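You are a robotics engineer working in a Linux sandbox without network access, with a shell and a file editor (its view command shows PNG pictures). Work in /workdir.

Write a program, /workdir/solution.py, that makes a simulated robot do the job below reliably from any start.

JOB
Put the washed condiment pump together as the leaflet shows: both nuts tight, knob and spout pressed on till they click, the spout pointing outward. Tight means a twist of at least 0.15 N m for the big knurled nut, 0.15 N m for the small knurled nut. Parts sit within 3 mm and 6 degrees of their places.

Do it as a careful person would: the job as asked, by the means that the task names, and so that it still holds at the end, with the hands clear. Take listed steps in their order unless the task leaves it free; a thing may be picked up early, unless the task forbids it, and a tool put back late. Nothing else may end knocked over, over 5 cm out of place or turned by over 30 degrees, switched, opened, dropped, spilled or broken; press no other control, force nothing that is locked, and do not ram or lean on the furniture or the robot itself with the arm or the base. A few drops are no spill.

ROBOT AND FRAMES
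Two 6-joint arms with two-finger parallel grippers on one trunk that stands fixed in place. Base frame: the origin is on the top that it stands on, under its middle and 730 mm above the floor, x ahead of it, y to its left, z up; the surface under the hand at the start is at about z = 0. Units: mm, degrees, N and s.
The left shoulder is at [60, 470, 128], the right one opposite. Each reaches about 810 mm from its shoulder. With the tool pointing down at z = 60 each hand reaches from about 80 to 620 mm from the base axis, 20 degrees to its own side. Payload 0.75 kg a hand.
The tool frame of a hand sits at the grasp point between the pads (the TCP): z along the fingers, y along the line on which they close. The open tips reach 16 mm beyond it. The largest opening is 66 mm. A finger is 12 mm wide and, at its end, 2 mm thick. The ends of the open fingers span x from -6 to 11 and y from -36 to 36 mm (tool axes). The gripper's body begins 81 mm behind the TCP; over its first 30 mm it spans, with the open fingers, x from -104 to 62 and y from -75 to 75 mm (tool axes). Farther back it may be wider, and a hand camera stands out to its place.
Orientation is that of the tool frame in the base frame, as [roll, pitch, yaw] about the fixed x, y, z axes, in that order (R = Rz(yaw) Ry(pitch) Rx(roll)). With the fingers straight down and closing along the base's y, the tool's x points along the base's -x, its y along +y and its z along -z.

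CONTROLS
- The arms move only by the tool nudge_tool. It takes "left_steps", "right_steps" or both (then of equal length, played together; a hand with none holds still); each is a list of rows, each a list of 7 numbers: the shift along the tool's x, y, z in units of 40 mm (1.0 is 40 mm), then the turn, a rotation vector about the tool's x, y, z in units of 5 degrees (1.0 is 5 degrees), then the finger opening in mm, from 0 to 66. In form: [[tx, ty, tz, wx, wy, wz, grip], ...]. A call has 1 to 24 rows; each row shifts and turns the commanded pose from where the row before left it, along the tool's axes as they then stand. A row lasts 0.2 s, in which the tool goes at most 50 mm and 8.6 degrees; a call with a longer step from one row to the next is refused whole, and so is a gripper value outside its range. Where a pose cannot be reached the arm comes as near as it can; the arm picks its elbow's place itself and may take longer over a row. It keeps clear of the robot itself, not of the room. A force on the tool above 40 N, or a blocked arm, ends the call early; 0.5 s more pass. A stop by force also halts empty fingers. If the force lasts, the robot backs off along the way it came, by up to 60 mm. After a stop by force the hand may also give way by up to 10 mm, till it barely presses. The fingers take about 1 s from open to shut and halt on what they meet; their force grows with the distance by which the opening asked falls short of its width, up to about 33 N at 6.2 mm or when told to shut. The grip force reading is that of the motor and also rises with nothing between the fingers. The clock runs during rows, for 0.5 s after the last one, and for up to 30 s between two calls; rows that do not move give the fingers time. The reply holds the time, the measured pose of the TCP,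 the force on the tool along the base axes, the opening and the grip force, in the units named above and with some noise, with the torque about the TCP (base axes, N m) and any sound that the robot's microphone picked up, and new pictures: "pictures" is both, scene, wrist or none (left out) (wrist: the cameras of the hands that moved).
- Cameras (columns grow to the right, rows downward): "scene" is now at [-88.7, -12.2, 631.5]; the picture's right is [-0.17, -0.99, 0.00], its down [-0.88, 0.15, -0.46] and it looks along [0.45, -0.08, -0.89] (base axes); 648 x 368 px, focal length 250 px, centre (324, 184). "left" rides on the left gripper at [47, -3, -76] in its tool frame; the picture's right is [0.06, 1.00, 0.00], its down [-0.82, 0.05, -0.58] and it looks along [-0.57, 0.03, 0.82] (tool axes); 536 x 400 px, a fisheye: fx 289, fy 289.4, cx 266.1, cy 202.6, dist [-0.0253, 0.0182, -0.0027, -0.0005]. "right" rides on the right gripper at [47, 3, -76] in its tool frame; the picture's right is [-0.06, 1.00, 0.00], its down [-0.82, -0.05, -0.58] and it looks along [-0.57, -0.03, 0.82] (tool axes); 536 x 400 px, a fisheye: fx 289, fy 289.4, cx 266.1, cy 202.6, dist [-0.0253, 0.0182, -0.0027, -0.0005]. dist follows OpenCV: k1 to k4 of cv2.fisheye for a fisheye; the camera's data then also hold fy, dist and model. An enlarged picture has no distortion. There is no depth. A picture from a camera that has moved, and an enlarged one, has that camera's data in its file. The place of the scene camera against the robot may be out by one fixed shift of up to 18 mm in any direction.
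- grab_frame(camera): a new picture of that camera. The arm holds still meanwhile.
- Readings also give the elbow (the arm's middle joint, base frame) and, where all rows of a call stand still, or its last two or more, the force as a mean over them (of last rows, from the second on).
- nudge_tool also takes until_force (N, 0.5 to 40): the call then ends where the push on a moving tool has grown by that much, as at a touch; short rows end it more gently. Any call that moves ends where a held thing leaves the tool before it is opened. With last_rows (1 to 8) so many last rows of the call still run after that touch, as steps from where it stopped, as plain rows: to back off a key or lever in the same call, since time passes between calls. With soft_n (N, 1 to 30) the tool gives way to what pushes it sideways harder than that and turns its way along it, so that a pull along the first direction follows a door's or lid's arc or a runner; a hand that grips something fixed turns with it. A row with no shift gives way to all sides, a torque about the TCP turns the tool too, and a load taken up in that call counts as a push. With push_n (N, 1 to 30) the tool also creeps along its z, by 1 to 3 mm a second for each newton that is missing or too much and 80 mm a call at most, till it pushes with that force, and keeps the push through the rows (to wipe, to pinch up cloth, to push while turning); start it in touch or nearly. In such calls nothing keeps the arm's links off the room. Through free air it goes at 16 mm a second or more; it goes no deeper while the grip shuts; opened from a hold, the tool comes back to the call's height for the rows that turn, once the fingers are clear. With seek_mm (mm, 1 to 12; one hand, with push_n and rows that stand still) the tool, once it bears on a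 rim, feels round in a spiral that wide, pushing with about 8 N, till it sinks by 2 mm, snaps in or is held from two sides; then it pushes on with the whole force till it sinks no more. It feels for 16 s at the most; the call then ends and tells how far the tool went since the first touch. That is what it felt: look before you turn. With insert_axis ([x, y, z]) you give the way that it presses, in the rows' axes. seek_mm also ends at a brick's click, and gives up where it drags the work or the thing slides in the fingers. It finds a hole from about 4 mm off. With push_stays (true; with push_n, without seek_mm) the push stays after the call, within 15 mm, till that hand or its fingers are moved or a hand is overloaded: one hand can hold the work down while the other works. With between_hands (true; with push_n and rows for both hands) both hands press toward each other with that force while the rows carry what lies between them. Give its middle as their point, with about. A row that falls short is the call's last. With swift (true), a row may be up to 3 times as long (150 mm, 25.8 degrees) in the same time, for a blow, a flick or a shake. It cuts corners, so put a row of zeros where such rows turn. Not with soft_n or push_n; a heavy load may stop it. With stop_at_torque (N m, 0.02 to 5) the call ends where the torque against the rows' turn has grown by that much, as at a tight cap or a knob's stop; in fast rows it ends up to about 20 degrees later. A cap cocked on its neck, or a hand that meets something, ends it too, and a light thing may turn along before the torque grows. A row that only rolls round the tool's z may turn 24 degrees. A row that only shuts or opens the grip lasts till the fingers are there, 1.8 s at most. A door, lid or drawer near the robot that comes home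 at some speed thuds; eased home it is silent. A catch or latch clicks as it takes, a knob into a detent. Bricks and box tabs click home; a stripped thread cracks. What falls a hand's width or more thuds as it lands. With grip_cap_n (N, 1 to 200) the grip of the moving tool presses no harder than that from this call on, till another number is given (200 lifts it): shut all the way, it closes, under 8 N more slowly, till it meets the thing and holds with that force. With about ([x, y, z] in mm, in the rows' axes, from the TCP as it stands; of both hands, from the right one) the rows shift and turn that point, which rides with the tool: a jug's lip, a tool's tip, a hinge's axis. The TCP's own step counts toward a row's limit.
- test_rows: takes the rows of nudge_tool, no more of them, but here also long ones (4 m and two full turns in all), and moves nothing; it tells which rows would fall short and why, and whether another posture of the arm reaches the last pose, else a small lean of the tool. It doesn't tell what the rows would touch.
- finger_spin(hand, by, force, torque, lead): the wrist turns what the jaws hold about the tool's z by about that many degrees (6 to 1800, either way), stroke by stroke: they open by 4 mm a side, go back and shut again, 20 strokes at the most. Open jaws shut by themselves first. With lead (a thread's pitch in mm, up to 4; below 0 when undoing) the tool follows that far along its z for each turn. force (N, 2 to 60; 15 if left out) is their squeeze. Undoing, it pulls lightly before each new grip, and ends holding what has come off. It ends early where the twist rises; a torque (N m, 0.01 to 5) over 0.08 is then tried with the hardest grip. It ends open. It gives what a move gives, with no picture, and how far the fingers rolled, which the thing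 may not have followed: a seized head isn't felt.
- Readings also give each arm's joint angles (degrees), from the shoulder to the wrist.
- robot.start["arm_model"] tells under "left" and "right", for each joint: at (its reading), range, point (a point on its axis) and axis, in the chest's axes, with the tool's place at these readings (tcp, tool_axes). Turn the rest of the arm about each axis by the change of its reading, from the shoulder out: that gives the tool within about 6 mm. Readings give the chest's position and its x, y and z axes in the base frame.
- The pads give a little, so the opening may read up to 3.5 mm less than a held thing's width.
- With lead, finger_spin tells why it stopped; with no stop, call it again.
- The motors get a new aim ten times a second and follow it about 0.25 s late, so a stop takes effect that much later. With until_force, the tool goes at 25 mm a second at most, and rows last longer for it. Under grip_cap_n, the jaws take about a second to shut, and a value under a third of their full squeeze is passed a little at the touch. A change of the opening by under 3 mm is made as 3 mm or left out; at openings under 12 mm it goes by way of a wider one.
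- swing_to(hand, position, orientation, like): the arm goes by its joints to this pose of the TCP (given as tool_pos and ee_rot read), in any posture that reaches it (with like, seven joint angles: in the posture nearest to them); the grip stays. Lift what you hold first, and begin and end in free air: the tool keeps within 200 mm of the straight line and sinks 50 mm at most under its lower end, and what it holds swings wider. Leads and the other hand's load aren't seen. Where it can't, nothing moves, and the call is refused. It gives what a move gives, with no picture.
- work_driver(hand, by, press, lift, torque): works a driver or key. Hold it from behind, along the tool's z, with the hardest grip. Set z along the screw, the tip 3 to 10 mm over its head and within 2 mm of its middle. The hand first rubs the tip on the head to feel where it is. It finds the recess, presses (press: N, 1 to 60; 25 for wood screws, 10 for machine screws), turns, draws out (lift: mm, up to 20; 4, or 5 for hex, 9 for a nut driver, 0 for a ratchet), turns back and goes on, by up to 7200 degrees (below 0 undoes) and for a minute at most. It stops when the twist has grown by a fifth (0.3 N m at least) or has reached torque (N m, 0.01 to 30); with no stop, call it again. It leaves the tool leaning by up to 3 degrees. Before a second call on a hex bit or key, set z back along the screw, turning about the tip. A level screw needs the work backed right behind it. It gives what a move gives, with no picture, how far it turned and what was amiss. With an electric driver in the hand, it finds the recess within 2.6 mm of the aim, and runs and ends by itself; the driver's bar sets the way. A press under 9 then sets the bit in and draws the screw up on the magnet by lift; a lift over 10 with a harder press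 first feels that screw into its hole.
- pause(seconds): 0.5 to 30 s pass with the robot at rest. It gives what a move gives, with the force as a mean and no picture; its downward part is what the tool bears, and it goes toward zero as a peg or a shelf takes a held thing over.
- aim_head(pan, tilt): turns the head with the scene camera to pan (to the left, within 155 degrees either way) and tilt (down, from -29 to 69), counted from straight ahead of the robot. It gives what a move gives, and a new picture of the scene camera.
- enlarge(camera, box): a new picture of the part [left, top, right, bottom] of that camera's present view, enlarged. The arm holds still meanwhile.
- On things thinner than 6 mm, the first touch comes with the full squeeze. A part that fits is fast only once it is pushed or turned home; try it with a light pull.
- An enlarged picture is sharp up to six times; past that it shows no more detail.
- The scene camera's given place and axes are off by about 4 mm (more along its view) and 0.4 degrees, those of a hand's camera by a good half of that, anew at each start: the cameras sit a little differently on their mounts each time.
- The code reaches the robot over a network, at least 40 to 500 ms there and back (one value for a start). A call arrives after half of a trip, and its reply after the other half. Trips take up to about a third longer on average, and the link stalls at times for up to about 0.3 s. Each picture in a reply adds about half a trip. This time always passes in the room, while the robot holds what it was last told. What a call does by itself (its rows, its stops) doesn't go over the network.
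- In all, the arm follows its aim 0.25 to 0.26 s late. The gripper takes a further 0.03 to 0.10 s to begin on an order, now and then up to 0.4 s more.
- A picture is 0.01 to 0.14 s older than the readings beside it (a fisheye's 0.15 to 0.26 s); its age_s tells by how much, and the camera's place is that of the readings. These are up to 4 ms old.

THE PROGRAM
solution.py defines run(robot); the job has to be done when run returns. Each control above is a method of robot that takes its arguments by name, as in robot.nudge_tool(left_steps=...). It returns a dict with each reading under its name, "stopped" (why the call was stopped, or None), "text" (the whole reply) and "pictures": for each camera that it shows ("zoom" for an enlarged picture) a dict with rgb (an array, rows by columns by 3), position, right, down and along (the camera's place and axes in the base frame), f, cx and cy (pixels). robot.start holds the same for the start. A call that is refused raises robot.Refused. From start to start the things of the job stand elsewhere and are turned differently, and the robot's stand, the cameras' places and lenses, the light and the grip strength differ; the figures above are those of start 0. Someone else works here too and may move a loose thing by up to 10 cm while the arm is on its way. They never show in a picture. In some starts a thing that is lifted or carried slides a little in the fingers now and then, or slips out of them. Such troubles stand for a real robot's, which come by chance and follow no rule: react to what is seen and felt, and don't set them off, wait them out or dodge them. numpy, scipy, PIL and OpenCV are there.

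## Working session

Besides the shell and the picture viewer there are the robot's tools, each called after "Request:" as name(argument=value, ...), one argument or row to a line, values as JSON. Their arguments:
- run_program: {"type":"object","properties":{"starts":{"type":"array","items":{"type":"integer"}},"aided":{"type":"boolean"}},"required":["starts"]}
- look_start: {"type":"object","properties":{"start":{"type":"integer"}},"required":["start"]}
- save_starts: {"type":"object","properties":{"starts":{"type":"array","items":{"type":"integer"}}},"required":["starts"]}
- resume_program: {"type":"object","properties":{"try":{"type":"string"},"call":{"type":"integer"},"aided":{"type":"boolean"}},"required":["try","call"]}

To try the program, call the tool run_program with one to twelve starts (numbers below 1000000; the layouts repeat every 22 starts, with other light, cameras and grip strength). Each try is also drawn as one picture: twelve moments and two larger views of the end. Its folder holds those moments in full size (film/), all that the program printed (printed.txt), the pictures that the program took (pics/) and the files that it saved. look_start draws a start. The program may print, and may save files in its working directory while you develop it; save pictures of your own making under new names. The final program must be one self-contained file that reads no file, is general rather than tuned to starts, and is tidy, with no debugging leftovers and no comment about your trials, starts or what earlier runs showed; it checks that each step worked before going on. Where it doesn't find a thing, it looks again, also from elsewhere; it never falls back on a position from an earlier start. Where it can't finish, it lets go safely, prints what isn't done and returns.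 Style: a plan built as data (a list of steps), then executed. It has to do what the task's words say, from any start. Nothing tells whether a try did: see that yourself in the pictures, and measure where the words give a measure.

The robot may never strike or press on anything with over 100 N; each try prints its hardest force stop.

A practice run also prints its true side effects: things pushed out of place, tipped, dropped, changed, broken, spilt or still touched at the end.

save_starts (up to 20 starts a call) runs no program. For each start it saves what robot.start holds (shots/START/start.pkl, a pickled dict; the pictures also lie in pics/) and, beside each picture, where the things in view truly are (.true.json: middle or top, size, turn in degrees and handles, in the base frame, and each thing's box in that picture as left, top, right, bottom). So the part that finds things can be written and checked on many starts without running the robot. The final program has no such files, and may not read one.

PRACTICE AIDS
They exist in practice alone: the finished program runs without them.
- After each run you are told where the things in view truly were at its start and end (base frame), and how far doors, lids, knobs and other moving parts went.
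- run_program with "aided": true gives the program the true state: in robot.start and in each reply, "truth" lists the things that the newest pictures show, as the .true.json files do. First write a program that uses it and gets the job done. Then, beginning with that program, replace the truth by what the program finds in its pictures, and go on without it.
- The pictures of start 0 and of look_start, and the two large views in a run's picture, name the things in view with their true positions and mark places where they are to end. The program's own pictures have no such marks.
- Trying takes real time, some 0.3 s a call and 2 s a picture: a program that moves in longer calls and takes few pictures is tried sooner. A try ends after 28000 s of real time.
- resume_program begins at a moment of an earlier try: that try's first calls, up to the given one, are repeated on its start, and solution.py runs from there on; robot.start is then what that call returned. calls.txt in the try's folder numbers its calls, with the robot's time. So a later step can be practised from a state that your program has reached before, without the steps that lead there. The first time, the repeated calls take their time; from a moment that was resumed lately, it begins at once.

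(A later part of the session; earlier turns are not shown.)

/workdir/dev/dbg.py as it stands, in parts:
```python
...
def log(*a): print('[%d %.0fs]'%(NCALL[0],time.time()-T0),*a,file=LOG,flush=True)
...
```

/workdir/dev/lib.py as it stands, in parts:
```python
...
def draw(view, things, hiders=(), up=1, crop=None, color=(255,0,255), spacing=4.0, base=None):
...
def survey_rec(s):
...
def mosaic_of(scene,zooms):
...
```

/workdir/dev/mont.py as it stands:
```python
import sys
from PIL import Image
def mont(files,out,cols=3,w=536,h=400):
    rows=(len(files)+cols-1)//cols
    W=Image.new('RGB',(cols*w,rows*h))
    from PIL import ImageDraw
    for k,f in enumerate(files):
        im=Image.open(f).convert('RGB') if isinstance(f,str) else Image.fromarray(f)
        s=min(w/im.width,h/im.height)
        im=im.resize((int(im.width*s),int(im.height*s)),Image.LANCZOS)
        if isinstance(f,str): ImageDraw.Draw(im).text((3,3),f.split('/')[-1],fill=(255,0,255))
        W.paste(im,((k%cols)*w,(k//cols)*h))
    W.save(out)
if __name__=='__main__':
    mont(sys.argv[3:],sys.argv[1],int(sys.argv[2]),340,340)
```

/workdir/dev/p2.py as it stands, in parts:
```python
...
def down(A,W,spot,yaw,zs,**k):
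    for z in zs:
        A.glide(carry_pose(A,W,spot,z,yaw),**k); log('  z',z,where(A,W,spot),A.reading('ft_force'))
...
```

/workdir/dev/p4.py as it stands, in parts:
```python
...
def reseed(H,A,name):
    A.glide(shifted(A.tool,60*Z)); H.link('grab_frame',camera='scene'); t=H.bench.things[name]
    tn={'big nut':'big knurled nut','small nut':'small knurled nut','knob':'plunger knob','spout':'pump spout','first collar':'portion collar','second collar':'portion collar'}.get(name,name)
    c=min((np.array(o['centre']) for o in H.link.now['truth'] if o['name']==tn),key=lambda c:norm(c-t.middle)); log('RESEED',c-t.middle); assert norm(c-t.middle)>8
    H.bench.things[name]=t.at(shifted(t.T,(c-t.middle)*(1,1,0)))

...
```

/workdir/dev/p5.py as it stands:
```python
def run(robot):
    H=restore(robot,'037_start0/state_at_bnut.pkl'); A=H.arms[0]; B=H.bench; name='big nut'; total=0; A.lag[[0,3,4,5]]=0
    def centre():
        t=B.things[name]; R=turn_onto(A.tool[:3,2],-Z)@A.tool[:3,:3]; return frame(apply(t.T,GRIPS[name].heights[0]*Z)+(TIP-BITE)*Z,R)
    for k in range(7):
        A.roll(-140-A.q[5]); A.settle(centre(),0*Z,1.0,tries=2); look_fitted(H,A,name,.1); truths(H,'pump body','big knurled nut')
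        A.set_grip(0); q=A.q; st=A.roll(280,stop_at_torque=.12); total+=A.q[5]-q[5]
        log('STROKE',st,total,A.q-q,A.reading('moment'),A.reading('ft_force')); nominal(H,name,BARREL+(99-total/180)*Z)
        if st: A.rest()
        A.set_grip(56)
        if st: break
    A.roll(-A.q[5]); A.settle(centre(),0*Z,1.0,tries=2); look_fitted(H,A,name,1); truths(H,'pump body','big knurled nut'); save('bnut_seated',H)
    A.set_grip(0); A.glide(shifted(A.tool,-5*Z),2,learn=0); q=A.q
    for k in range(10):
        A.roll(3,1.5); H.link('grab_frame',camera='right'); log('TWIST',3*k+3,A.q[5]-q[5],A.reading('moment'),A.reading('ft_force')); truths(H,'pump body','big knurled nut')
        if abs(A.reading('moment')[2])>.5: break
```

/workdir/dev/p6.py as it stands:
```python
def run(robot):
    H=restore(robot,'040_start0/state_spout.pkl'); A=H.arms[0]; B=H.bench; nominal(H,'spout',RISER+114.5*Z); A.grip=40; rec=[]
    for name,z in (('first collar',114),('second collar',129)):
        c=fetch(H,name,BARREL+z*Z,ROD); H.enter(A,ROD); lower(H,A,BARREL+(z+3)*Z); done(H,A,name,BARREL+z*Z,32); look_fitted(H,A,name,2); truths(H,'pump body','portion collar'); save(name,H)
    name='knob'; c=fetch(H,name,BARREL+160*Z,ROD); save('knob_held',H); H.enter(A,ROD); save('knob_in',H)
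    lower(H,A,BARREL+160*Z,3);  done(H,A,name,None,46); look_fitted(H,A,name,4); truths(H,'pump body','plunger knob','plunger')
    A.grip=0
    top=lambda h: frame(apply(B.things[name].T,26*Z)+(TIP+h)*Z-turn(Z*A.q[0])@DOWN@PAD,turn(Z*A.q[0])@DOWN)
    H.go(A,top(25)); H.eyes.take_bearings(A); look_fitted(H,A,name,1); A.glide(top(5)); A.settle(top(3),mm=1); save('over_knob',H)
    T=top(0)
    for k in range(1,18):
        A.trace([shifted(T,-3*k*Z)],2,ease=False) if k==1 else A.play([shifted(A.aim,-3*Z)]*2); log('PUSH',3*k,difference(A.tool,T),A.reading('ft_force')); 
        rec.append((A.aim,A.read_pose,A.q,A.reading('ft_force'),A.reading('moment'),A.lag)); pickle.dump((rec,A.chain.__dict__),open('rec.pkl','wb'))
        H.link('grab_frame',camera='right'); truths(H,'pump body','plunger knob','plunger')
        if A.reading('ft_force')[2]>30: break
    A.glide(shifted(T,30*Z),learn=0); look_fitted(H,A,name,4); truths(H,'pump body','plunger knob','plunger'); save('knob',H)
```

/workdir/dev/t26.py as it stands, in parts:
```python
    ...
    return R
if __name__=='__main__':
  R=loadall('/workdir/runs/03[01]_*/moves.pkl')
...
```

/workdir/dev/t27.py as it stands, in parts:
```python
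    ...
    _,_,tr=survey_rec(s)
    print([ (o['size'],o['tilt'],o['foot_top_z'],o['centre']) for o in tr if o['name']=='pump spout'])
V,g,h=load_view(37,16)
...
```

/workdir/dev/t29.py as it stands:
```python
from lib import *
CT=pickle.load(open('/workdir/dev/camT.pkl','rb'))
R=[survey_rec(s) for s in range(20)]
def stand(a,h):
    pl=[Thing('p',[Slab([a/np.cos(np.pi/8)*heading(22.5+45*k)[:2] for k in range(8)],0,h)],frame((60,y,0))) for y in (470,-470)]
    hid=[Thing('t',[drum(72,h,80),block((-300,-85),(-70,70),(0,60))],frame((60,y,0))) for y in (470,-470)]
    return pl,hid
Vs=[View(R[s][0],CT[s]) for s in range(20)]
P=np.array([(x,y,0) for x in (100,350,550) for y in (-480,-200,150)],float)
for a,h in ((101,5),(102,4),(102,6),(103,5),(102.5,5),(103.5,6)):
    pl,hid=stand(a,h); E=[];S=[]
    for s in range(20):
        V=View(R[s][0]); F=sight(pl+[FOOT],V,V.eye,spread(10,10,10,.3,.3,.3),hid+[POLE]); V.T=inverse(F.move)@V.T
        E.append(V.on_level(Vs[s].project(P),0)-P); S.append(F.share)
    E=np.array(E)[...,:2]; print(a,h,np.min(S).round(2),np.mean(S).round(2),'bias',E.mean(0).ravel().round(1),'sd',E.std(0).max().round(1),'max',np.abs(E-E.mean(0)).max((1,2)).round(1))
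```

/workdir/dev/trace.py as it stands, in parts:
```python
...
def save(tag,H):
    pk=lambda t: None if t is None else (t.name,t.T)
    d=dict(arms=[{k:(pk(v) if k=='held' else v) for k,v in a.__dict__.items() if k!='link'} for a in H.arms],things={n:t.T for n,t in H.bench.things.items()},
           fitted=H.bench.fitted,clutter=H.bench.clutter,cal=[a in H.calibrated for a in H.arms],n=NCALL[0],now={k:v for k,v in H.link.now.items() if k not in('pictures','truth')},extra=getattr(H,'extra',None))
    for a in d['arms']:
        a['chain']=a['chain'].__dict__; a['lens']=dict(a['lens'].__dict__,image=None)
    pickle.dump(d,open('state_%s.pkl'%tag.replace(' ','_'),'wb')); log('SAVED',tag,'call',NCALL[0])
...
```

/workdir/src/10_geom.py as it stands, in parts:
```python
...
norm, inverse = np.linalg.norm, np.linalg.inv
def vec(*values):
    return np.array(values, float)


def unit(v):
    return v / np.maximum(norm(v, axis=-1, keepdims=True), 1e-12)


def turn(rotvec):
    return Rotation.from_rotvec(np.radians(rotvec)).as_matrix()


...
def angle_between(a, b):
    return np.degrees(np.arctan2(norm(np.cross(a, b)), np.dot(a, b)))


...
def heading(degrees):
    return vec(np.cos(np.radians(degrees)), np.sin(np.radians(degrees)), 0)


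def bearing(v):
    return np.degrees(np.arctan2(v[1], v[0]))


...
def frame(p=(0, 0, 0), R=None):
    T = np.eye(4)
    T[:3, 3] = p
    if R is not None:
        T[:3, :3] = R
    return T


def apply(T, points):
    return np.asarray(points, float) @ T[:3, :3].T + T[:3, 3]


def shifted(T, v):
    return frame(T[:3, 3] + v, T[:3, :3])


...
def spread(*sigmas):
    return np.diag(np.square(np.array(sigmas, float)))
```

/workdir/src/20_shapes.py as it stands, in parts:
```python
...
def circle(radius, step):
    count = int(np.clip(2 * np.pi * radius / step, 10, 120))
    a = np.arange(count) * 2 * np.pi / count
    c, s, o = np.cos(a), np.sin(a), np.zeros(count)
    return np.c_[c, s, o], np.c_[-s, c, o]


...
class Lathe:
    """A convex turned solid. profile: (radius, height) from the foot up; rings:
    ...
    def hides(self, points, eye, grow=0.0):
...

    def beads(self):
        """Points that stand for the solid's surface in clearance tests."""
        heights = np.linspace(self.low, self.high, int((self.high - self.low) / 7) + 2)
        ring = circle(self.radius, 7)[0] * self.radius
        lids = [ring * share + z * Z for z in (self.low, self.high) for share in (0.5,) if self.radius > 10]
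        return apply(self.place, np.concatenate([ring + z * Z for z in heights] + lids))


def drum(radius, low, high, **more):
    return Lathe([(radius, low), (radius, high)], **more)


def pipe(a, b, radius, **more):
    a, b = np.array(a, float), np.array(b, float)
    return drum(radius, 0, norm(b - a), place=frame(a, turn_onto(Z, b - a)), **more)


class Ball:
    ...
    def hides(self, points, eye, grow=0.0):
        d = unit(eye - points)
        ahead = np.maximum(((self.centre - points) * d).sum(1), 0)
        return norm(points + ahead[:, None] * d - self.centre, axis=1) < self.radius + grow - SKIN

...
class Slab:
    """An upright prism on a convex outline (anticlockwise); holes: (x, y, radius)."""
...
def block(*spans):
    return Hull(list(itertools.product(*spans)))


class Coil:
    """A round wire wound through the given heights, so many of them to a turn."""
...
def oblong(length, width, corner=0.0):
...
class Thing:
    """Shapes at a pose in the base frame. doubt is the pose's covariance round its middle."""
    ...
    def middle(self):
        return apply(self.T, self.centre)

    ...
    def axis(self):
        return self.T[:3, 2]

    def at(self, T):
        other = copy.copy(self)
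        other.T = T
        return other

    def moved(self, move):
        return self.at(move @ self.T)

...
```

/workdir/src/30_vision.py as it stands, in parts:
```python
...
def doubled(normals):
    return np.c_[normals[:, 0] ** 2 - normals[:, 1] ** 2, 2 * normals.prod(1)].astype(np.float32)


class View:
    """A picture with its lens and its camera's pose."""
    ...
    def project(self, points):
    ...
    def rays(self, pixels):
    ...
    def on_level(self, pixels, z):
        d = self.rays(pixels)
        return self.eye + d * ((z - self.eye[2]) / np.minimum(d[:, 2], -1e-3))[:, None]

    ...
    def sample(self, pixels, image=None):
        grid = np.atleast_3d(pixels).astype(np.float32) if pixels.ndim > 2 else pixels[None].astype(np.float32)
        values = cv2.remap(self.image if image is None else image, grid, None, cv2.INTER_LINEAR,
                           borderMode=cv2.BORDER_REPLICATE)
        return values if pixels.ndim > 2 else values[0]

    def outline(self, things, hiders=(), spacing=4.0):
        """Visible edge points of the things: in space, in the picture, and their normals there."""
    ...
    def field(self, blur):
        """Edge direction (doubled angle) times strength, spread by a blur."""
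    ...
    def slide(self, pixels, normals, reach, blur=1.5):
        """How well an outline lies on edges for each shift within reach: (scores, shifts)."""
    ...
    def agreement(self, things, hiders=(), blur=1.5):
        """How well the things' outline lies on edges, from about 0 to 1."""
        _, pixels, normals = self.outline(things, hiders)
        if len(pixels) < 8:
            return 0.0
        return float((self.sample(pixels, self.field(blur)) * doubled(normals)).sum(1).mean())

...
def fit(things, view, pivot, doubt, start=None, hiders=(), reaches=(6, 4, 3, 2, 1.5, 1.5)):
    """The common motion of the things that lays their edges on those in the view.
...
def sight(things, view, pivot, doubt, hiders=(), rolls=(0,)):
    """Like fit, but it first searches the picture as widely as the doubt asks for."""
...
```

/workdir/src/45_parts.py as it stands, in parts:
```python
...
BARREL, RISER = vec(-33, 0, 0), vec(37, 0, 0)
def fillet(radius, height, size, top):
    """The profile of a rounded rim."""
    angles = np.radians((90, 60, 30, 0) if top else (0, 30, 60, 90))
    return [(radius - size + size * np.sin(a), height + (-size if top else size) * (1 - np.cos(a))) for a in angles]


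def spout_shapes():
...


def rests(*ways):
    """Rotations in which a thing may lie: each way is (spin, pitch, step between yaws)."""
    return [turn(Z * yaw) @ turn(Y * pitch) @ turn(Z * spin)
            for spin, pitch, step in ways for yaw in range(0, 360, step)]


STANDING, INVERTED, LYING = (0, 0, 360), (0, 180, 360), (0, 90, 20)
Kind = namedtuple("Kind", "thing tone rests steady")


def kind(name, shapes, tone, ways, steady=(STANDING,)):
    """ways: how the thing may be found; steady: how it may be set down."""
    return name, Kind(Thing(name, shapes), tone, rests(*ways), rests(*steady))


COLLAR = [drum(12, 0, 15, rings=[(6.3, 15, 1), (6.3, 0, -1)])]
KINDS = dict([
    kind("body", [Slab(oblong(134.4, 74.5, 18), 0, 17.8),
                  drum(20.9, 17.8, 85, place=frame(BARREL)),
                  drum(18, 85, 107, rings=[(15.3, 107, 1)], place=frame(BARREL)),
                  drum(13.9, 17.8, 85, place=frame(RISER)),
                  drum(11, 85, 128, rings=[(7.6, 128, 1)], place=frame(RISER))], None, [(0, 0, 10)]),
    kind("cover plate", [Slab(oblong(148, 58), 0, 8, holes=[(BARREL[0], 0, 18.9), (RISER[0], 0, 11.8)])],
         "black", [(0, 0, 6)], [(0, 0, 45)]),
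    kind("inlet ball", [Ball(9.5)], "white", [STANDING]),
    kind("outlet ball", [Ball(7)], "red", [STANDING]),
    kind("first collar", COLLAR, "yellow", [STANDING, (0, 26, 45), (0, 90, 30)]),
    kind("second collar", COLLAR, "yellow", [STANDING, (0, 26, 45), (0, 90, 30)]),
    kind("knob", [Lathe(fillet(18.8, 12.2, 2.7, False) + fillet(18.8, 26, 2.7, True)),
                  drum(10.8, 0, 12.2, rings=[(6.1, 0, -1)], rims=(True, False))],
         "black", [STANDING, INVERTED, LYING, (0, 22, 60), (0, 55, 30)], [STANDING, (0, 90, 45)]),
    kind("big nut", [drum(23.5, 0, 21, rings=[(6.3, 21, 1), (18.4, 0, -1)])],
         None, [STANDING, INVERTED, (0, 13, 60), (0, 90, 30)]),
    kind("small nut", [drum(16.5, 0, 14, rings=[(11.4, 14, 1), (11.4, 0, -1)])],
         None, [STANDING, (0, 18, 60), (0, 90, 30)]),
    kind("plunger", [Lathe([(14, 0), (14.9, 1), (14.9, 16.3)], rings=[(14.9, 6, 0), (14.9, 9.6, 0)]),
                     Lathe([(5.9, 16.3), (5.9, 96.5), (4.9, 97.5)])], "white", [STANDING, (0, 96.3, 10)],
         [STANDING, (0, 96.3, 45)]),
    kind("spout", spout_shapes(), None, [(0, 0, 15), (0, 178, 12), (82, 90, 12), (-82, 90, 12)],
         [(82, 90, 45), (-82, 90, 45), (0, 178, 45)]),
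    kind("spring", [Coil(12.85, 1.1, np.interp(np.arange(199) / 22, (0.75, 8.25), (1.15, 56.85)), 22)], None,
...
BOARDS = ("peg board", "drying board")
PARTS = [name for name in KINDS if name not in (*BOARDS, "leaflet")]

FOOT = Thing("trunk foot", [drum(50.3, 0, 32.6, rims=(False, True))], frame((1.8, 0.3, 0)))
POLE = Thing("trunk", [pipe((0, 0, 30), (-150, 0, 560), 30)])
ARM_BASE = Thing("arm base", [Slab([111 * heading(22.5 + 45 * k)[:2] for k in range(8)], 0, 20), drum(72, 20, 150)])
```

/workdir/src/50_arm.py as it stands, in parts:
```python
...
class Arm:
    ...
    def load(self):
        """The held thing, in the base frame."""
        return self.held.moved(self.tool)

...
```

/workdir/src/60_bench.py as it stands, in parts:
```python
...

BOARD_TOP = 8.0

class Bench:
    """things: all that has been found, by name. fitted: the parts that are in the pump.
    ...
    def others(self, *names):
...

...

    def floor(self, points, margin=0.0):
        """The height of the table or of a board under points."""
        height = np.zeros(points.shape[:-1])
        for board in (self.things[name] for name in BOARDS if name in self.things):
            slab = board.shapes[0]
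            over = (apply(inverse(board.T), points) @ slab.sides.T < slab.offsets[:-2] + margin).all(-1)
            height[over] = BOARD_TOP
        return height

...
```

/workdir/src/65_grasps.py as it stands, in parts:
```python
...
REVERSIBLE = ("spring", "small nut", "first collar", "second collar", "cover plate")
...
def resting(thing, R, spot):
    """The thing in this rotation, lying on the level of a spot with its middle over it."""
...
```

```bash
cd /workdir; python - <<'E'
s=open('dev/t29.py').read()
s=s[:s.index('for a,h in')]+'''
for a,h in ((102,5),(102,6),(102.5,6)):
    pl,hid=stand(a,h); E=[];S=[]
    for s in range(20):
        V=View(R[s][0]); tr=[]
        for dz in (-12,-4,4,12):
            V.T=shifted(V.told,dz*Z); F=sight(pl+[FOOT],V,V.eye,spread(10,10,6,.3,.3,.3),hid+[POLE]); V.T=inverse(F.move)@V.T
            tr.append((V.agreement(pl+[FOOT],hid+[POLE],1.0),V.T))
        sc,V.T=max(tr,key=lambda t:t[0])
        E.append(V.on_level(Vs[s].project(P),0)-P); S.append(sc)
    E=np.array(E)[...,:2]; print(a,h,np.round(S,2),'bias',E.mean(0).ravel().round(1),'sd',E.std(0).max().round(1),'max',np.abs(E-E.mean(0)).max((1,2)).round(1))
'''
open('dev/t29.py','w').write(s)
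E
cd dev; time python t29.py
```

```text
102 5 [0.83 0.83 0.81 0.8  0.77 0.8  0.77 0.82 0.82 0.79 0.78 0.84 0.8  0.75 0.85 0.78 0.8  0.76 0.83 0.8 ] bias [-0.8 -0.  -0.9  0.1 -1.  -0.1 -1.6  0.8 -1.8  0.4 -2.  -0.4 -2.9  1.6 -3.2  0.7 -3.5 -0.7] sd 1.8 max [1.2 2.9 1.3 0.4 1.  3.1 1.9 0.8 1.  1.7 1.6 0.8 1.5 1.5 1.7 2.2 3.7 3.  3.7 0.6]
102 6 [0.82 0.83 0.8  0.79 0.76 0.79 0.75 0.82 0.81 0.79 0.78 0.83 0.8  0.74 0.85 0.76 0.79 0.74 0.83 0.79] bias [-0.7 -0.1 -0.8  0.1 -0.9 -0.2 -1.1  0.4 -1.3  0.2 -1.6 -0.4 -1.8  0.7 -2.1  0.3 -2.5 -0.5] sd 1.7 max [1.1 2.4 0.8 0.4 1.1 2.9 1.6 0.8 1.  1.9 1.3 0.8 1.2 1.4 1.4 2.2 3.5 3.  3.7 0.8]
102.5 6 [0.82 0.83 0.81 0.8  0.77 0.79 0.75 0.83 0.82 0.8  0.79 0.84 0.81 0.75 0.86 0.76 0.8  0.76 0.84 0.8 ] bias [-0.4  0.7 -0.5  0.3 -0.6 -0.5 -0.9  0.8 -1.   0.3 -1.1 -0.4 -1.3  0.9 -1.5  0.3 -1.6 -0.4] sd 1.6 max [1.2 2.5 0.8 0.3 1.  2.6 1.5 1.1 0.9 1.9 1.2 0.7 0.8 1.4 1.9 1.8 3.4 2.9 3.3 0.5]
real	0m11.639s
user	0m10.888s
sys	0m0.684s
```

```bash
cd /workdir; python - <<'E'
p='src/45_parts.py'; s=open(p).read()
old=s[s.index('FOOT = Thing'):]
new='''POLE = Thing("trunk", [pipe((0, 0, 30), (-150, 0, 560), 30)])
FOOT = Thing("trunk foot", [drum(50.3, 0, 32.6, rims=(False, True))], frame((1.8, 0.3, 0)))
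ARM_PLATE = Thing("arm plate", [Slab([111.3 * heading(22.5 + 45 * k)[:2] for k in range(8)], 0, 6)])
ARM_TURRET = Thing("arm turret", [drum(72, 6, 80), block((-300, -85), (-70, 70), (0, 60))])
STAND = [FOOT] + [ARM_PLATE.at(frame((60, y, 0))) for y in (470, -470)]
UPRIGHTS = [POLE] + [ARM_TURRET.at(plate.T) for plate in STAND[1:]]
'''
s=s.replace(old,new); open(p,'w').write(s)
E
cat > src/70_search.py <<'E'


# ---------------------------------------------------------------------------
# Finding things whose places are not known.
# ---------------------------------------------------------------------------

WORK_AREA = vec(10, -600), vec(680, 330)
Candidate = namedtuple("Candidate", "evidence score thing")


def in_work_area(points):
    return ((points[..., :2] > WORK_AREA[0]) & (points[..., :2] < WORK_AREA[1])).all(-1)


def paint(view, things, grow=0):
    """The mask of the things in a view."""
    mask = np.zeros(view.image.shape[:2], np.uint8)
    for thing in things:
        for shape in thing.shapes:
            points = apply(thing.T, shape.beads())
            pixels = view.project(points[(points - view.eye) @ view.T[:3, 2] > 5])
            if len(pixels) > 2:
                cv2.fillConvexPoly(mask, cv2.convexHull(np.round(pixels).astype(np.int32)), 1)
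    return cv2.dilate(mask, np.ones((2 * grow + 1,) * 2, np.uint8)) > 0


def tones(view, table):
    """Masks of the colours, which are judged against that of the table."""
    logs = np.log(np.maximum(view.image, 0) + 6)
    red, green, blue = np.moveaxis(logs - np.median(logs[table], axis=0), 2, 0)
    warm, cool, light = red - green, blue - green, (red + green + blue) / 3
    return {"red": (warm > 0.4) & (light > -1.1),
            "yellow": (cool < -0.35) & (warm < 0.15) & (light > -0.9),
            "blue": (warm < -0.38) & (cool > 0.3),
            "white": (cool > 0.1) & (warm > -0.33) & (light > -0.05),
            "black": (light < -0.5) & (cool > 0.03) & (warm > -0.4),
            "table": (np.abs(warm - 0.05) < 0.13) & (np.abs(cool + 0.05) < 0.16) & (light > -0.7)}


class Search:
    """Looks through one view. It tries each kind of thing, in each way that it may lie, at the places
    where the view shows its colour, or edges that nothing known accounts for."""

    def __init__(self, view, bench, hiders):
        self.view, self.bench, self.hiders = view, bench, list(hiders)
        width, height = view.size.astype(int)
        pixels = np.dstack(np.meshgrid(np.arange(0, width, 2), np.arange(0, height, 2)))
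        ground = view.on_level(pixels.reshape(-1, 2), 10).reshape(*pixels.shape[:2], 3)
        self.area = cv2.resize(in_work_area(ground).astype(np.uint8), (width, height)) > 0
        self.scale = view.scale(np.median(ground[self.area[::2, ::2]], axis=0))
        self.area &= ~paint(view, hiders, self.px(4))
        self.tones = tones(view, self.area)
        view.field(1.5)
        self.edges = view.fields[0]

    def px(self, mm):
        return max(1, round(mm * self.scale))

    def explain(self):
        """Takes the edges of all known things out of the view's edge field."""
        known = self.bench.others()
        taken = np.zeros(self.area.shape, np.uint8)
        for pixel in np.round(self.view.outline(known, self.hiders, 2.0)[1]).astype(int):
            cv2.circle(taken, pixel.tolist(), self.px(1.6), 1, -1)
        self.view.fields = {0: self.edges * (1 - taken[..., None])}
        self.free = self.area & ~paint(self.view, self.bench.others(*BOARDS), self.px(2))

    def blobs(self, mask, least):
        """The middles of the mask's patches of at least so many square mm, largest first."""
        _, _, stats, middles = cv2.connectedComponentsWithStats(mask.astype(np.uint8))
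        sizes = stats[1:, cv2.CC_STAT_AREA] / self.scale ** 2
        return [middles[1 + k] for k in np.argsort(-sizes) if sizes[k] >= least]

    def peaks(self, image, mm, least):
        """Where a picture, blurred by so much, is highest all round."""
        image = cv2.GaussianBlur(image.astype(np.float32), (0, 0), self.px(mm))
        rows, columns = np.nonzero((image > least) & (image == ndimage.maximum_filter(image, self.px(4 * mm))))
        spots = []
        for spot in np.c_[columns, rows][np.argsort(-image[rows, columns])]:
            if all(norm(spot - other) > self.px(3 * mm) for other in spots):
                spots.append(spot)
        return spots

    def spots(self, name):
        tone = KINDS[name].tone
        if name not in PARTS:
            return self.blobs(self.tones[tone] & (self.area | (name == "leaflet")), 8000)[:3]
        if tone:
            return self.peaks(self.tones[tone] & self.free, 5 if tone == "black" else 3, 0.35)
        return self.peaks(norm(self.view.fields[0], axis=2) * self.free * self.scale, 8, 0.025)

    def grounded(self, thing):
        """The thing moved along its line of sight till it rests on the table, a board or a rail."""
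        ray = unit(thing.middle - self.view.eye)
        for height in (0, BOARD_TOP, RAIL_TOP):
            thing = thing.at(shifted(thing.T, ray * (height - thing.beads()[:, 2].min()) / ray[2]))
            beads = thing.beads()
            if np.mean(beads[:, 2] < self.bench.floor(beads, -2, rails=True) - 2.5) < 0.04:
                break
        return thing

    def guesses(self, name, spot):
        """The two best ways to lay a thing's outline near a spot in the picture, roughly."""
        view, kind, guesses = self.view, KINDS[name], []
        ray = view.rays(spot)[0]
        for R in kind.rests:
            thing = resting(kind.thing, R, 0 * Z)
            thing = thing.at(shifted(thing.T, view.on_level(spot, thing.middle[2])[0] * (1, 1, 0)))
            scale = view.scale(thing.middle)
            spacing = np.clip(thing.radius / 10, 3, 12) * scale
            _, pixels, normals = view.outline([thing], (), spacing)
            if len(pixels) >= 8:
                scores, shifts = view.slide(pixels, normals, (6 + 0.5 * min(thing.radius, 130)) * scale,
                                            max(1.5, round(2 * self.scale)))
                best = np.unravel_index(np.argmax(scores), scores.shape)
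                way = view.on_level(spot + shifts[best], thing.middle[2])[0] - thing.middle
                guesses.append((scores[best], thing.at(shifted(thing.T, way))))
        return sorted(guesses, key=lambda guess: -guess[0])[:3]

    def refined(self, thing):
        hiders = self.hiders + self.bench.others(*BOARDS)
        tilt = 0.05 if thing.name not in PARTS[2:] or abs(thing.axis[2]) > 0.9999 else 5
        for reaches in ((5, 4, 3), (2, 1.5)):
            thing = self.grounded(thing) if thing.name in PARTS else thing
            doubt = spread(3, 3, 0.05, tilt, tilt, 5)
            thing = thing.moved(fit([thing], self.view, thing.middle, doubt, None, hiders, reaches).move)
        return self.grounded(thing) if thing.name in PARTS else thing

    def weigh(self, thing):
        """How well a thing shows where it is put: its score, and that summed along its outline."""
        view, tone = self.view, KINDS[thing.name].tone
        hiders = self.hiders + self.bench.others(*BOARDS)
        _, pixels, normals = view.outline([thing], hiders, 3.0)
        if len(pixels) < 10 or self.bench.collides(thing):
            return Candidate(0, 0, thing)
        score = (view.sample(pixels, view.field(1.5)) * doubled(normals)).sum(1).mean()
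        inside = paint(view, [thing]) & ~paint(view, hiders)
        if tone and inside.any():
            score *= min(1, 0.3 + 1.5 * self.tones[tone][inside].mean())
        return Candidate((score - 0.25) * len(pixels), score, thing)

    def find(self, names):
        """Puts those of the things that show on the bench, the plainest first."""
        self.explain()
        trials, drawn = [], {}
        for name in names:
            shapes = id(KINDS[name].thing.shapes)
            if shapes not in drawn:
                guesses = sorted((guess for spot in self.spots(name) for guess in self.guesses(name, spot)),
                                 key=lambda guess: -guess[0])
                drawn[shapes] = [self.refined(thing) for score, thing in guesses[:15] if score > 0.2]
            trials += [KINDS[name].thing.at(thing.T) for thing in drawn[shapes]]
        while trials:
            candidates = [candidate for candidate in map(self.weigh, trials) if candidate.score > 0.4]
            if not candidates:
                break
            best = max(candidates, key=lambda candidate: candidate.evidence)
            self.bench.things[best.thing.name] = best.thing
            self.explain()
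            trials = [candidate.thing for candidate in candidates if candidate.thing.name != best.thing.name]
        self.view.fields = {0: self.edges}


def locate_camera(view):
    """Sets the scene camera's pose right by the robot's own stand."""
    trials = []
    for rise in (-12, -4, 4, 12):
        view.T = shifted(view.told, rise * Z)
        view.T = inverse(sight(STAND, view, view.eye, spread(10, 10, 6, 0.3, 0.3, 0.3), UPRIGHTS).move) @ view.T
        trials.append((view.agreement(STAND, UPRIGHTS), view.T))
    view.T = max(trials, key=lambda trial: trial[0])[1]
E
python - <<'E'
p='/workdir/src/60_bench.py'; s=open(p).read()
s=s.replace("BOARD_TOP = 8.0","BOARD_TOP, RAIL_TOP = 8.0, 20.0")
old=s[s.index("    def floor("):s.index("    def beads(")]
new='''    def floor(self, points, margin=0.0, rails=False):
        """The height of the table or of a board under points."""
        height = np.zeros(points.shape[:-1])
        for board in (self.things[name] for name in BOARDS if name in self.things):
            for slab in board.shapes if rails else board.shapes[:1]:
                if isinstance(slab, Slab):
                    over = (apply(inverse(board.T), points) @ slab.sides.T < slab.offsets[:-2] + margin).all(-1)
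                    height[over] = slab.high
        return height

    def collides(self, thing):
        """Whether a thing would reach well into another."""
        rivals = self.others(*BOARDS) if thing.name in PARTS else self.others()
        pairs = [pair for other in rivals for pair in itertools.permutations((thing, other))]
        return any(a.contains(b.beads()).mean() > 0.08 for a, b in pairs)

'''
s=s.replace(old,new); open(p,'w').write(s)
p='/workdir/src/20_shapes.py'; s=open(p).read()
s+='''
    def contains(self, points):
        back = inverse(self.T)
        points = apply(back, points)
        return np.any([shape.hides(points, points + 0.01, -1.0) for shape in self.shapes], axis=0)
'''
open(p,'w').write(s)
E
grep -n "def hides" -A8 src/20_shapes.py | grep -n "eye" | head -20
cat > dev/det.py <<'E'
from lib import *
NM={'pump body':'body','big knurled nut':'big nut','small knurled nut':'small nut','plunger knob':'knob','pump spout':'spout'}
def detect(s):
    sc,zs,tr=survey_rec(s); V=View(sc); locate_camera(V); M=View(mosaic_of(sc,zs),V.T); B=Bench(); ts=[time.time()]
    Search(V,B,UPRIGHTS+STAND).find(['leaflet']); S=Search(M,B,UPRIGHTS+STAND)
    for names in (BOARDS,['body'],PARTS[1:]): S.find(names); ts.append(time.time())
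    return B,M,S,tr,np.diff(ts)
def report(s,B,M,tr,dt):
    out=[]; CT=pickle.load(open('/workdir/dev/camT.pkl','rb'))
    for n in KINDS:
        c=[o for o in tr if NM.get(o['name'],o['name'])==('portion collar' if 'collar' in n else n)]
        if n not in B.things: out.append(n+' MISSING'+('' if c else '(no truth)')); continue
        t=B.things[n]
        if not c: continue
        o=min(c,key=lambda o:norm(t.middle-o['centre'])); d=t.middle-o['centre']; tl=angle_between(t.axis,Z); dtl=abs(tl-o['tilt'])
        if n in REVERSIBLE: dtl=min(dtl,abs(180-tl-o['tilt']))
        if 'ball' in n or n=='leaflet': dtl=0
        a=M.agreement([t],B.others(n,*BOARDS))
        if norm(d)>4.5 or dtl>5 or a<.5: out.append('%s %s tilt %.0f/%d a%.2f'%(n,d.round(0),tl,o['tilt'],a))
    print(s,dt.round(0),'; '.join(out),flush=True)
def one(s):
    B,M,S,tr,dt=detect(s); report(s,B,M,tr,dt)
    Image.fromarray(draw(M,B.others(),UPRIGHTS,1,spacing=5)).save(f'/workdir/pics/det{s}.jpg',quality=85)
    pickle.dump({n:t.T for n,t in B.things.items()},open(f'/workdir/pics/det{s}.pkl','wb'))
if __name__=='__main__':
    from multiprocessing import Pool
    L=[int(a) for a in sys.argv[1:]] or range(20)
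    with Pool(2) as p: p.map(one,L,1)
E
cd dev; export OMP_NUM_THREADS=1 OPENBLAS_NUM_THREADS=1; time python det.py 0 2
```

```text
1:76:    def hides(self, points, eye, grow=0.0):
2:77-        points, eye = apply(self.back, points), apply(self.back, eye)
4:79-        t0, t1 = clipped(np.array([Z, -Z]), vec(self.high + grow, grow - self.low), points, eye)
5:80-        p, d = points[:, :2], (eye - points)[:, :2]
11:115:    def hides(self, points, eye, grow=0.0):
12:116-        d = unit(eye - points)
21:149:    def hides(self, points, eye, grow=0.0):
22:150-        t0, t1 = clipped(self.normals, self.offsets + grow - SKIN, points, eye)
25:153-            off = [norm((points + t[:, None] * (eye - points))[:, :2] - (x, y), axis=1) for t in (t0, t1)]
31:180:    def hides(self, points, eye, grow=0.0):
32:181-        t0, t1 = clipped(self.normals, self.offsets + grow - SKIN, points, eye)
41:214:    def hides(self, points, eye, grow=0.0):
42:215-        return self.envelope.hides(points, eye, grow)
51:270:    def hides(self, points, eye, grow=0.0):
52:271-        hidden = norm(np.cross(self.middle - eye, unit(points - eye)), axis=1) < self.radius + grow + 2
55:274-            points, eye = apply(back, points[hidden]), apply(back, eye)
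56:275-            hidden[hidden] = np.any([shape.hides(points, eye, grow) for shape in self.shapes], axis=0)
2 [10. 31. 83.] cover plate [  9.  -7. -12.] tilt 0/0 a0.71; knob [357.  20.   0.] tilt 93/98 a0.59; plunger [255. 150.   2.] tilt 94/96 a0.45; spout [-0. -0. -1.] tilt 98/106 a0.62
0 [  9.  49. 114.] cover plate [  9.  -6. -12.] tilt 0/0 a0.74; knob [1. 2. 4.] tilt 34/0 a0.78; spring [-5. -0. -0.] tilt 0/0 a0.66
real	2m53.007s
user	4m47.748s
sys	0m0.876s
```

View /workdir/pics/det2.jpg

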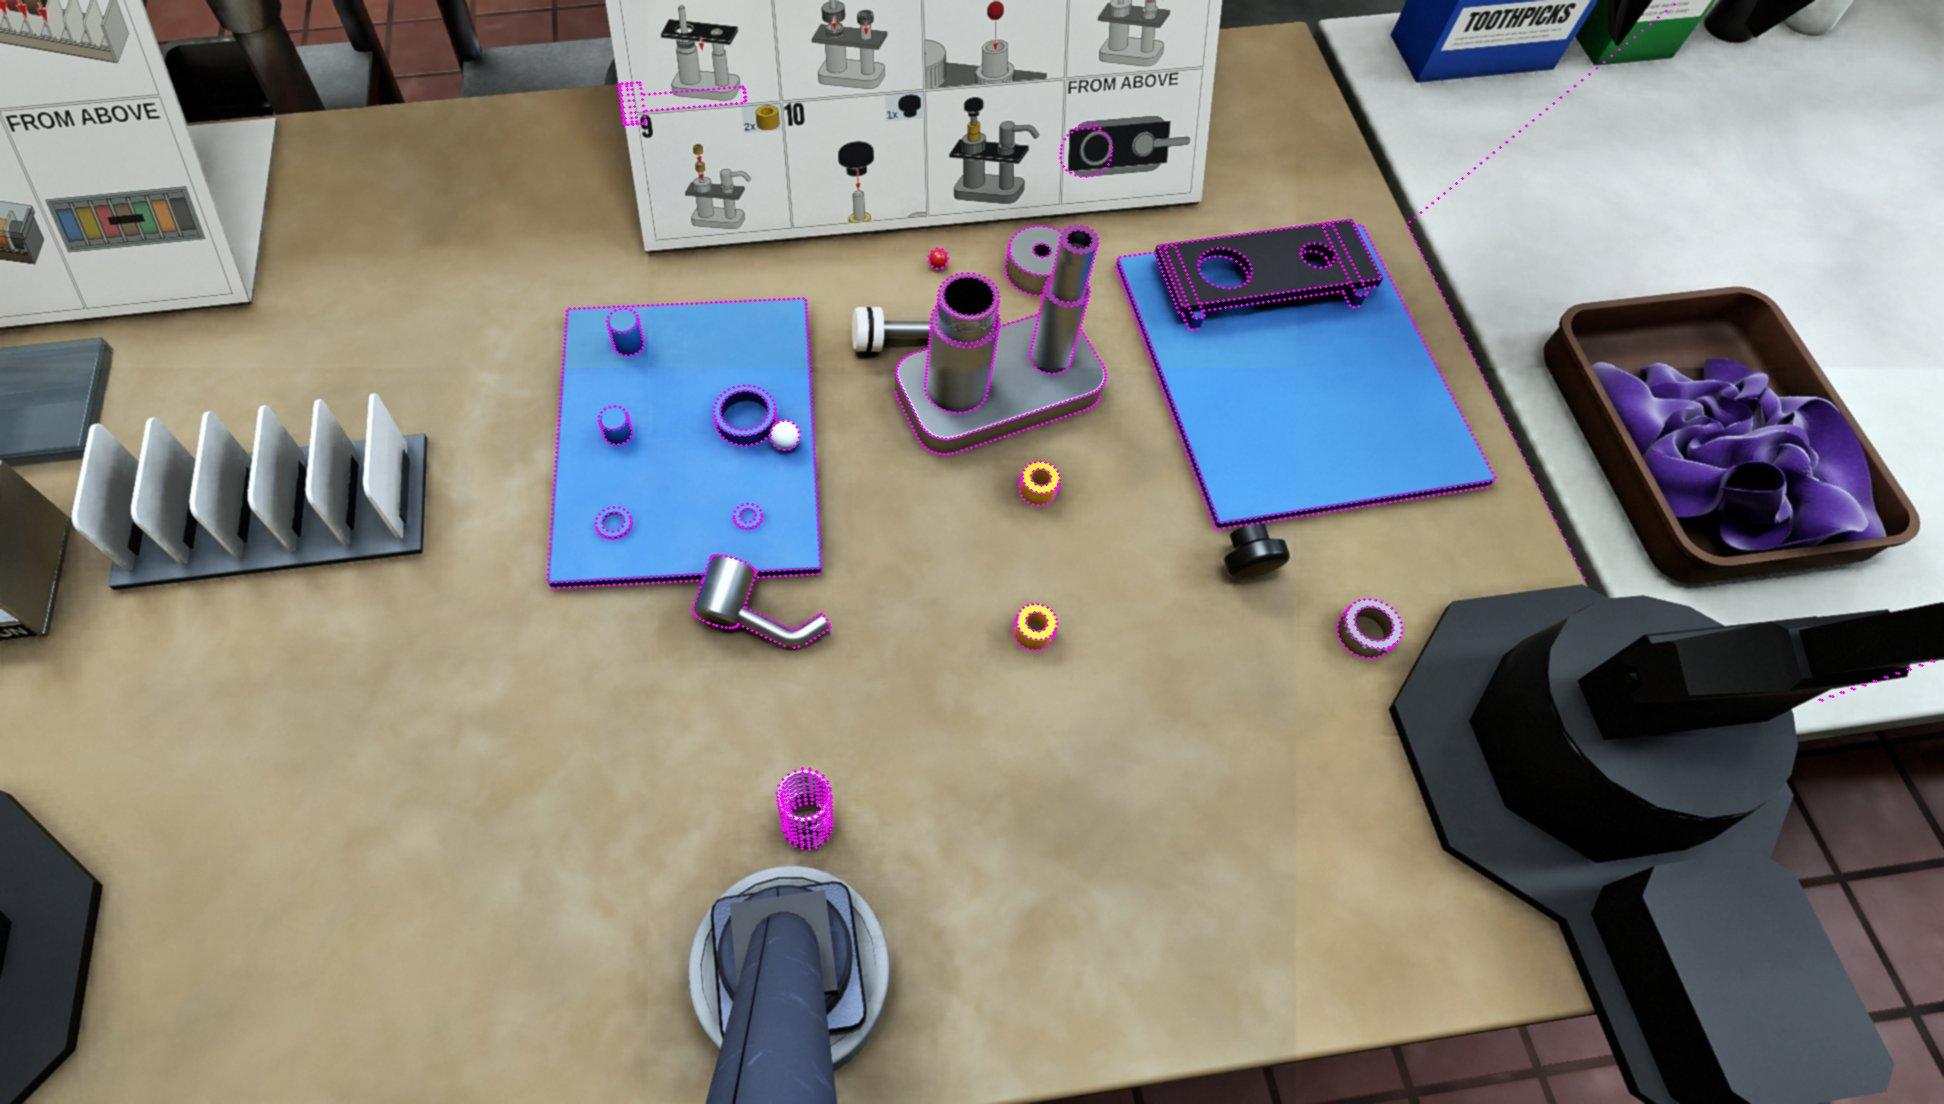

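```bash
cd /workdir; python - <<'E'
p='src/45_parts.py'; s=open(p).read()
old=s[s.index('def rests('):s.index('POLE = Thing')]
new='''def rests(*ways):
    """Rotations in which a thing may lie: each way is (spin, pitch, yaws)."""
    return [turn(Z * yaw) @ turn(Y * pitch) @ turn(Z * spin) for spin, pitch, yaws in ways for yaw in yaws]


def every(degrees, span=360):
    return range(0, span, degrees)


STANDING, INVERTED = (0, 0, [0]), (0, 180, [0])
Kind = namedtuple("Kind", "thing tone rests leaning steady")


def kind(name, shapes, tone, ways, leaning=(), steady=(STANDING,)):
    """ways: how the thing may lie on the flat; leaning: how on a board's edge; steady: how it may be set down."""
    return name, Kind(Thing(name, shapes), tone, rests(*ways), rests(*leaning), rests(*steady))


COLLAR = [drum(12, 0, 15, rings=[(6.3, 15, 1), (6.3, 0, -1)])], "yellow", [STANDING, (0, 90, every(30, 180))], \\
    [(0, 26, every(45))]
LEAFLET = [Slab(np.array(oblong(300, 420)) - (150, 0), -3, 0)], "white", [(0, 119.5, range(-42, 43, 3))]
KINDS = dict([
    kind("body", [Slab(oblong(134.4, 74.5, 18), 0, 17.8),
                  drum(20.9, 17.8, 85, place=frame(BARREL)),
                  drum(18, 85, 107, rings=[(15.3, 107, 1)], place=frame(BARREL)),
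                  drum(13.9, 17.8, 85, place=frame(RISER)),
                  drum(11, 85, 128, rings=[(7.6, 128, 1)], place=frame(RISER))], None, [(0, 0, every(10))]),
    kind("cover plate", [Slab(oblong(148, 58), 0, 8, holes=[(BARREL[0], 0, 18.9), (RISER[0], 0, 11.8)])],
         "black", [(0, 0, every(6))], steady=[(0, 0, every(45))]),
    kind("inlet ball", [Ball(9.5)], "white", [STANDING]),
    kind("outlet ball", [Ball(7)], "red", [STANDING]),
    kind("first collar", *COLLAR),
    kind("second collar", *COLLAR),
    kind("knob", [Lathe(fillet(18.8, 12.2, 2.7, False) + fillet(18.8, 26, 2.7, True)),
                  drum(10.8, 0, 12.2, rings=[(6.1, 0, -1)], rims=(True, False))], "black",
         [STANDING, INVERTED, (0, 90, every(20)), (0, 58, every(30))], [(0, 22, every(60))],
         [STANDING, (0, 90, every(45))]),
    kind("big nut", [drum(23.5, 0, 21, rings=[(6.3, 21, 1), (18.4, 0, -1)])], None,
         [STANDING, INVERTED, (0, 90, every(30))], [(0, 13, every(60))]),
    kind("small nut", [drum(16.5, 0, 14, rings=[(11.4, 14, 1), (11.4, 0, -1)])], None,
         [STANDING, (0, 90, every(30, 180))], [(0, 18, every(60))]),
    kind("plunger", [Lathe([(14, 0), (14.9, 1), (14.9, 16.3)], rings=[(14.9, 6, 0), (14.9, 9.6, 0)]),
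                     Lathe([(5.9, 16.3), (5.9, 96.5), (4.9, 97.5)])], "white",
         [STANDING, (0, 96.3, every(10))], steady=[STANDING, (0, 96.3, every(45))]),
    kind("spout", spout_shapes(), None,
         [(0, 0, every(20)), (0, 178, every(12)), (82, 90, every(12)), (-82, 90, every(12))],
         steady=[(82, 90, every(45)), (-82, 90, every(45)), (0, 178, every(45))]),
    kind("spring", [Coil(12.85, 1.1, np.interp(np.arange(199) / 22, (0.75, 8.25), (1.15, 56.85)), 22)], None,
         [(0, 0, every(45)), (0, 90, every(12)), (180, 90, every(12, 180))], steady=[STANDING, (0, 90, every(45))]),
    kind("peg board", [Slab(oblong(169, 219), 0, 8),
                       drum(10.3, 8, 32.5, place=frame((-40, 75.3, 0))),
                       drum(9.3, 8, 25, place=frame((-45, 0.3, 0))),
                       drum(20.1, 8, 19.7, rings=[(15.9, 19.7, 1)], place=frame((40, 5.4, 0))),
                       drum(11, 8, 10.5, rings=[(7, 10.5, 1)], place=frame((-45, -70, 0))),
                       drum(8.8, 8, 10, rings=[(5, 10, 1)], place=frame((40, -70, 0)))], "blue", [(0, 0, every(3))]),
    kind("drying board", [Slab(oblong(189, 229), 0, 8)]
         + [Slab(np.array(oblong(8, 68)) + (x, 74), 8, 20) for x in (-60, 60)], "blue", [(0, 0, every(3))]),
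    kind("first leaflet", *LEAFLET),
    kind("second leaflet", *LEAFLET),
])
BOARDS, LEAFLETS = ("peg board", "drying board"), ("first leaflet", "second leaflet")
PARTS = [name for name in KINDS if name not in BOARDS + LEAFLETS]

'''
s=s.replace(old,new); open(p,'w').write(s)
p='src/20_shapes.py'; s=open(p).read()
s=s.replace("ahead = np.maximum(((self.centre - points) * d).sum(1), 0)","ahead = np.clip(((self.centre - points) * d).sum(1), 0, norm(eye - points, axis=1))")
open(p,'w').write(s)
p='src/70_search.py'; s=open(p).read()
old=s[s.index('    def blobs('):s.index('    def refined(')]
new='''    def peaks(self, image, mm, least):
        """Where a picture, blurred by so much, is highest all round."""
        shrink = max(1, self.px(mm) // 3)
        image = cv2.resize(image.astype(np.float32), None, None, 1 / shrink, 1 / shrink, cv2.INTER_AREA)
        image = cv2.GaussianBlur(image, (0, 0), self.px(mm) / shrink)
        rows, columns = np.nonzero((image > least) & (image == ndimage.maximum_filter(image, 7)))
        spots = []
        for spot in np.c_[columns, rows][np.argsort(-image[rows, columns])] * shrink + shrink // 2:
            if all(norm(spot - other) > self.px(2.5 * mm) for other in spots):
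                spots.append(spot)
        return spots

    def on_table(self, spot, mm):
        """Whether the table or a board shows round a spot."""
        ring = circle(mm, 8)[0][:, :2] * self.px(mm) + spot
        bare = self.tones["table"] | self.tones["blue"] | self.covered
        return self.view.sample(ring, bare.astype(np.float32)).mean() > 0.55

    def spots(self, name):
        radius, tone = KINDS[name].thing.radius, KINDS[name].tone
        if name not in PARTS:
            return self.peaks(self.tones[tone], 0.25 * radius, 0.5)
        if tone:
            spots = self.peaks(self.tones[tone] & self.free, 3 if tone != "black" else 0.22 * radius, 0.3)
        else:
            spots = self.peaks(norm(self.view.fields[0], axis=2) * self.free * self.scale, max(8, 0.22 * radius), 0.03)
        return [spot for spot in spots if self.on_table(spot, min(radius, 50) + 15)]

    def grounded(self, thing):
        """The thing moved along its line of sight till it rests on the table, a board or a rail."""
        ray = unit(thing.middle - self.view.eye)
        for height in (0, BOARD_TOP, RAIL_TOP):
            thing = thing.at(shifted(thing.T, ray * (height - thing.beads()[:, 2].min()) / ray[2]))
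            beads = thing.beads()
            if np.mean(beads[:, 2] < self.bench.floor(beads, -1.5, rails=True) - 3) < 0.02:
                break
        return thing

    def guesses(self, name, spot):
        """The best few ways to lay a thing's outline near a spot in the picture, roughly."""
        view, kind, guesses = self.view, KINDS[name], []
        ring = view.on_level(spot, 10) + circle(25, 10)[0] * 25
        for R in kind.rests + kind.leaning * bool(np.ptp(self.bench.floor(ring))):
            thing = resting(kind.thing, R, 0 * Z)
            thing = thing.at(shifted(thing.T, view.on_level(spot, thing.middle[2])[0] * (1, 1, 0)))
            scale = view.scale(thing.middle)
            _, pixels, normals = view.outline([thing], (), np.clip(thing.radius / 10, 3, 12) * scale)
            if len(pixels) >= 8:
                reach = 6 + thing.radius * (0.9 if name == "plunger" else 0.5)
                scores, shifts = view.slide(pixels, normals, reach * scale, max(1.5, round(2 * self.scale)))
                best = np.unravel_index(np.argmax(scores), scores.shape)
                way = view.on_level(spot + shifts[best], thing.middle[2])[0] - thing.middle
                guesses.append((scores[best], thing.at(shifted(thing.T, way))))
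        return sorted(guesses, key=lambda guess: -guess[0])[:3]

'''
s=s.replace(old,new)
s=s.replace("        self.free = self.area & ~paint(self.view, self.bench.others(*BOARDS), self.px(2))","        self.covered = paint(self.view, self.bench.others(*BOARDS), self.px(2))\n        self.free = self.area & ~self.covered")
s=s.replace("    def find(self, names):","    def find(self, names, sure=0.4):").replace("candidate.score > 0.4]","candidate.score > sure]")
s=s.replace("        for name in names:\n            shapes","        for name in (name for name in names if name not in self.bench.things):\n            shapes")
open(p,'w').write(s)
p='dev/det.py'; s=open(p).read()
s=s.replace("find(['leaflet'])","find(LEAFLETS)").replace("(BOARDS,['body'],PARTS[1:]): S.find(names)","((BOARDS,.4),(['body'],.4),(PARTS[1:9],.7),(PARTS[1:],.4)): S.find(*names)")
s=s.replace("('portion collar' if 'collar' in n else n)","('portion collar' if 'collar' in n else 'leaflet' if 'leaflet' in n else n)").replace("n=='leaflet'","'leaflet' in n")
s=s.replace("        if norm(d)>4.5","        if 'leaflet' in n and norm(d)>300: out.append('leaflet2 %s %.0f'%(t.T[:3,3].round(0),bearing(t.T[:3,1])-90)); continue\n        if norm(d)>4.5")
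open(p,'w').write(s)
E
cd dev; export OMP_NUM_THREADS=1 OPENBLAS_NUM_THREADS=1; python - <<'E'
from det import *
import cProfile,pstats
_s=Search.spots
def sp(self,n): r=_s(self,n); print(n,len(r),end='; '); return r
Search.spots=sp
cProfile.run('one(2)','/tmp/p'); pstats.Stats('/tmp/p').sort_stats('cumtime').print_stats(22)
E
```

```text
first leaflet 3; peg board 2; drying board 2; body 11; cover plate 2; inlet ball 14; outlet ball 1; first collar 4; knob 13; big nut 49; small nut 43; cover plate 2; knob 14; big nut 52; plunger 19; spout 41; spring 52; 2 [11.  6. 11. 44.] body MISSING; knob [227. 137.   2.] tilt 101/98 a0.70; big nut [-24. -18.  12.] tilt 90/0 a0.61; plunger MISSING; spout [-4. -0.  4.] tilt 78/106 a0.64
Thu Dec 24 19:45:32 2026    /tmp/p

         26469795 function calls (26461067 primitive calls) in 72.971 seconds

   Ordered by: cumulative time
   List reduced from 650 to 22 due to restriction <22>

   ncalls  tottime  percall  cumtime  percall filename:lineno(function)
      4/1    0.000    0.000   72.973   72.973 {built-in method builtins.exec}
        1    0.001    0.001   72.973   72.973 <string>:1(<module>)
        1    0.004    0.004   72.972   72.972 /workdir/dev/det.py:22(one)
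        1    0.001    0.001   72.771   72.771 /workdir/dev/det.py:3(detect)
        5    0.006    0.001   71.679   14.336 /workdir/src/70_search.py:146(find)
57232/48550    0.042    0.000   55.884    0.001 {built-in method builtins.sorted}
      959    0.013    0.000   55.858    0.058 /workdir/src/70_search.py:153(<genexpr>)
      324    0.640    0.002   55.844    0.172 /workdir/src/70_search.py:107(guesses)
    12010   27.782    0.002   31.043    0.003 /workdir/src/30_vision.py:116(slide)
    13272    0.430    0.000   24.637    0.002 /workdir/src/30_vision.py:65(outline)
    13454    0.516    0.000   20.762    0.002 /workdir/src/20_shapes.py:260(edges)
    27612    2.961    0.000   13.237    0.000 /workdir/src/20_shapes.py:50(edges)
    96193    1.350    0.000    5.669    0.000 /workdir/src/20_shapes.py:15(segment)
      288    0.244    0.001    5.255    0.018 /workdir/src/70_search.py:133(weigh)
       17    0.000    0.000    5.223    0.307 <stdin>:4(sp)
       17    0.025    0.001    5.222    0.307 /workdir/src/70_search.py:87(spots)
    71864    0.953    0.000    5.041    0.000 /workdir/src/20_shapes.py:8(circle)
      183    0.008    0.000    4.510    0.025 /workdir/src/70_search.py:124(refined)
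      370    0.265    0.001    4.474    0.012 /workdir/src/30_vision.py:148(fit)
       17    0.035    0.002    4.262    0.251 /workdir/src/70_search.py:69(peaks)
```

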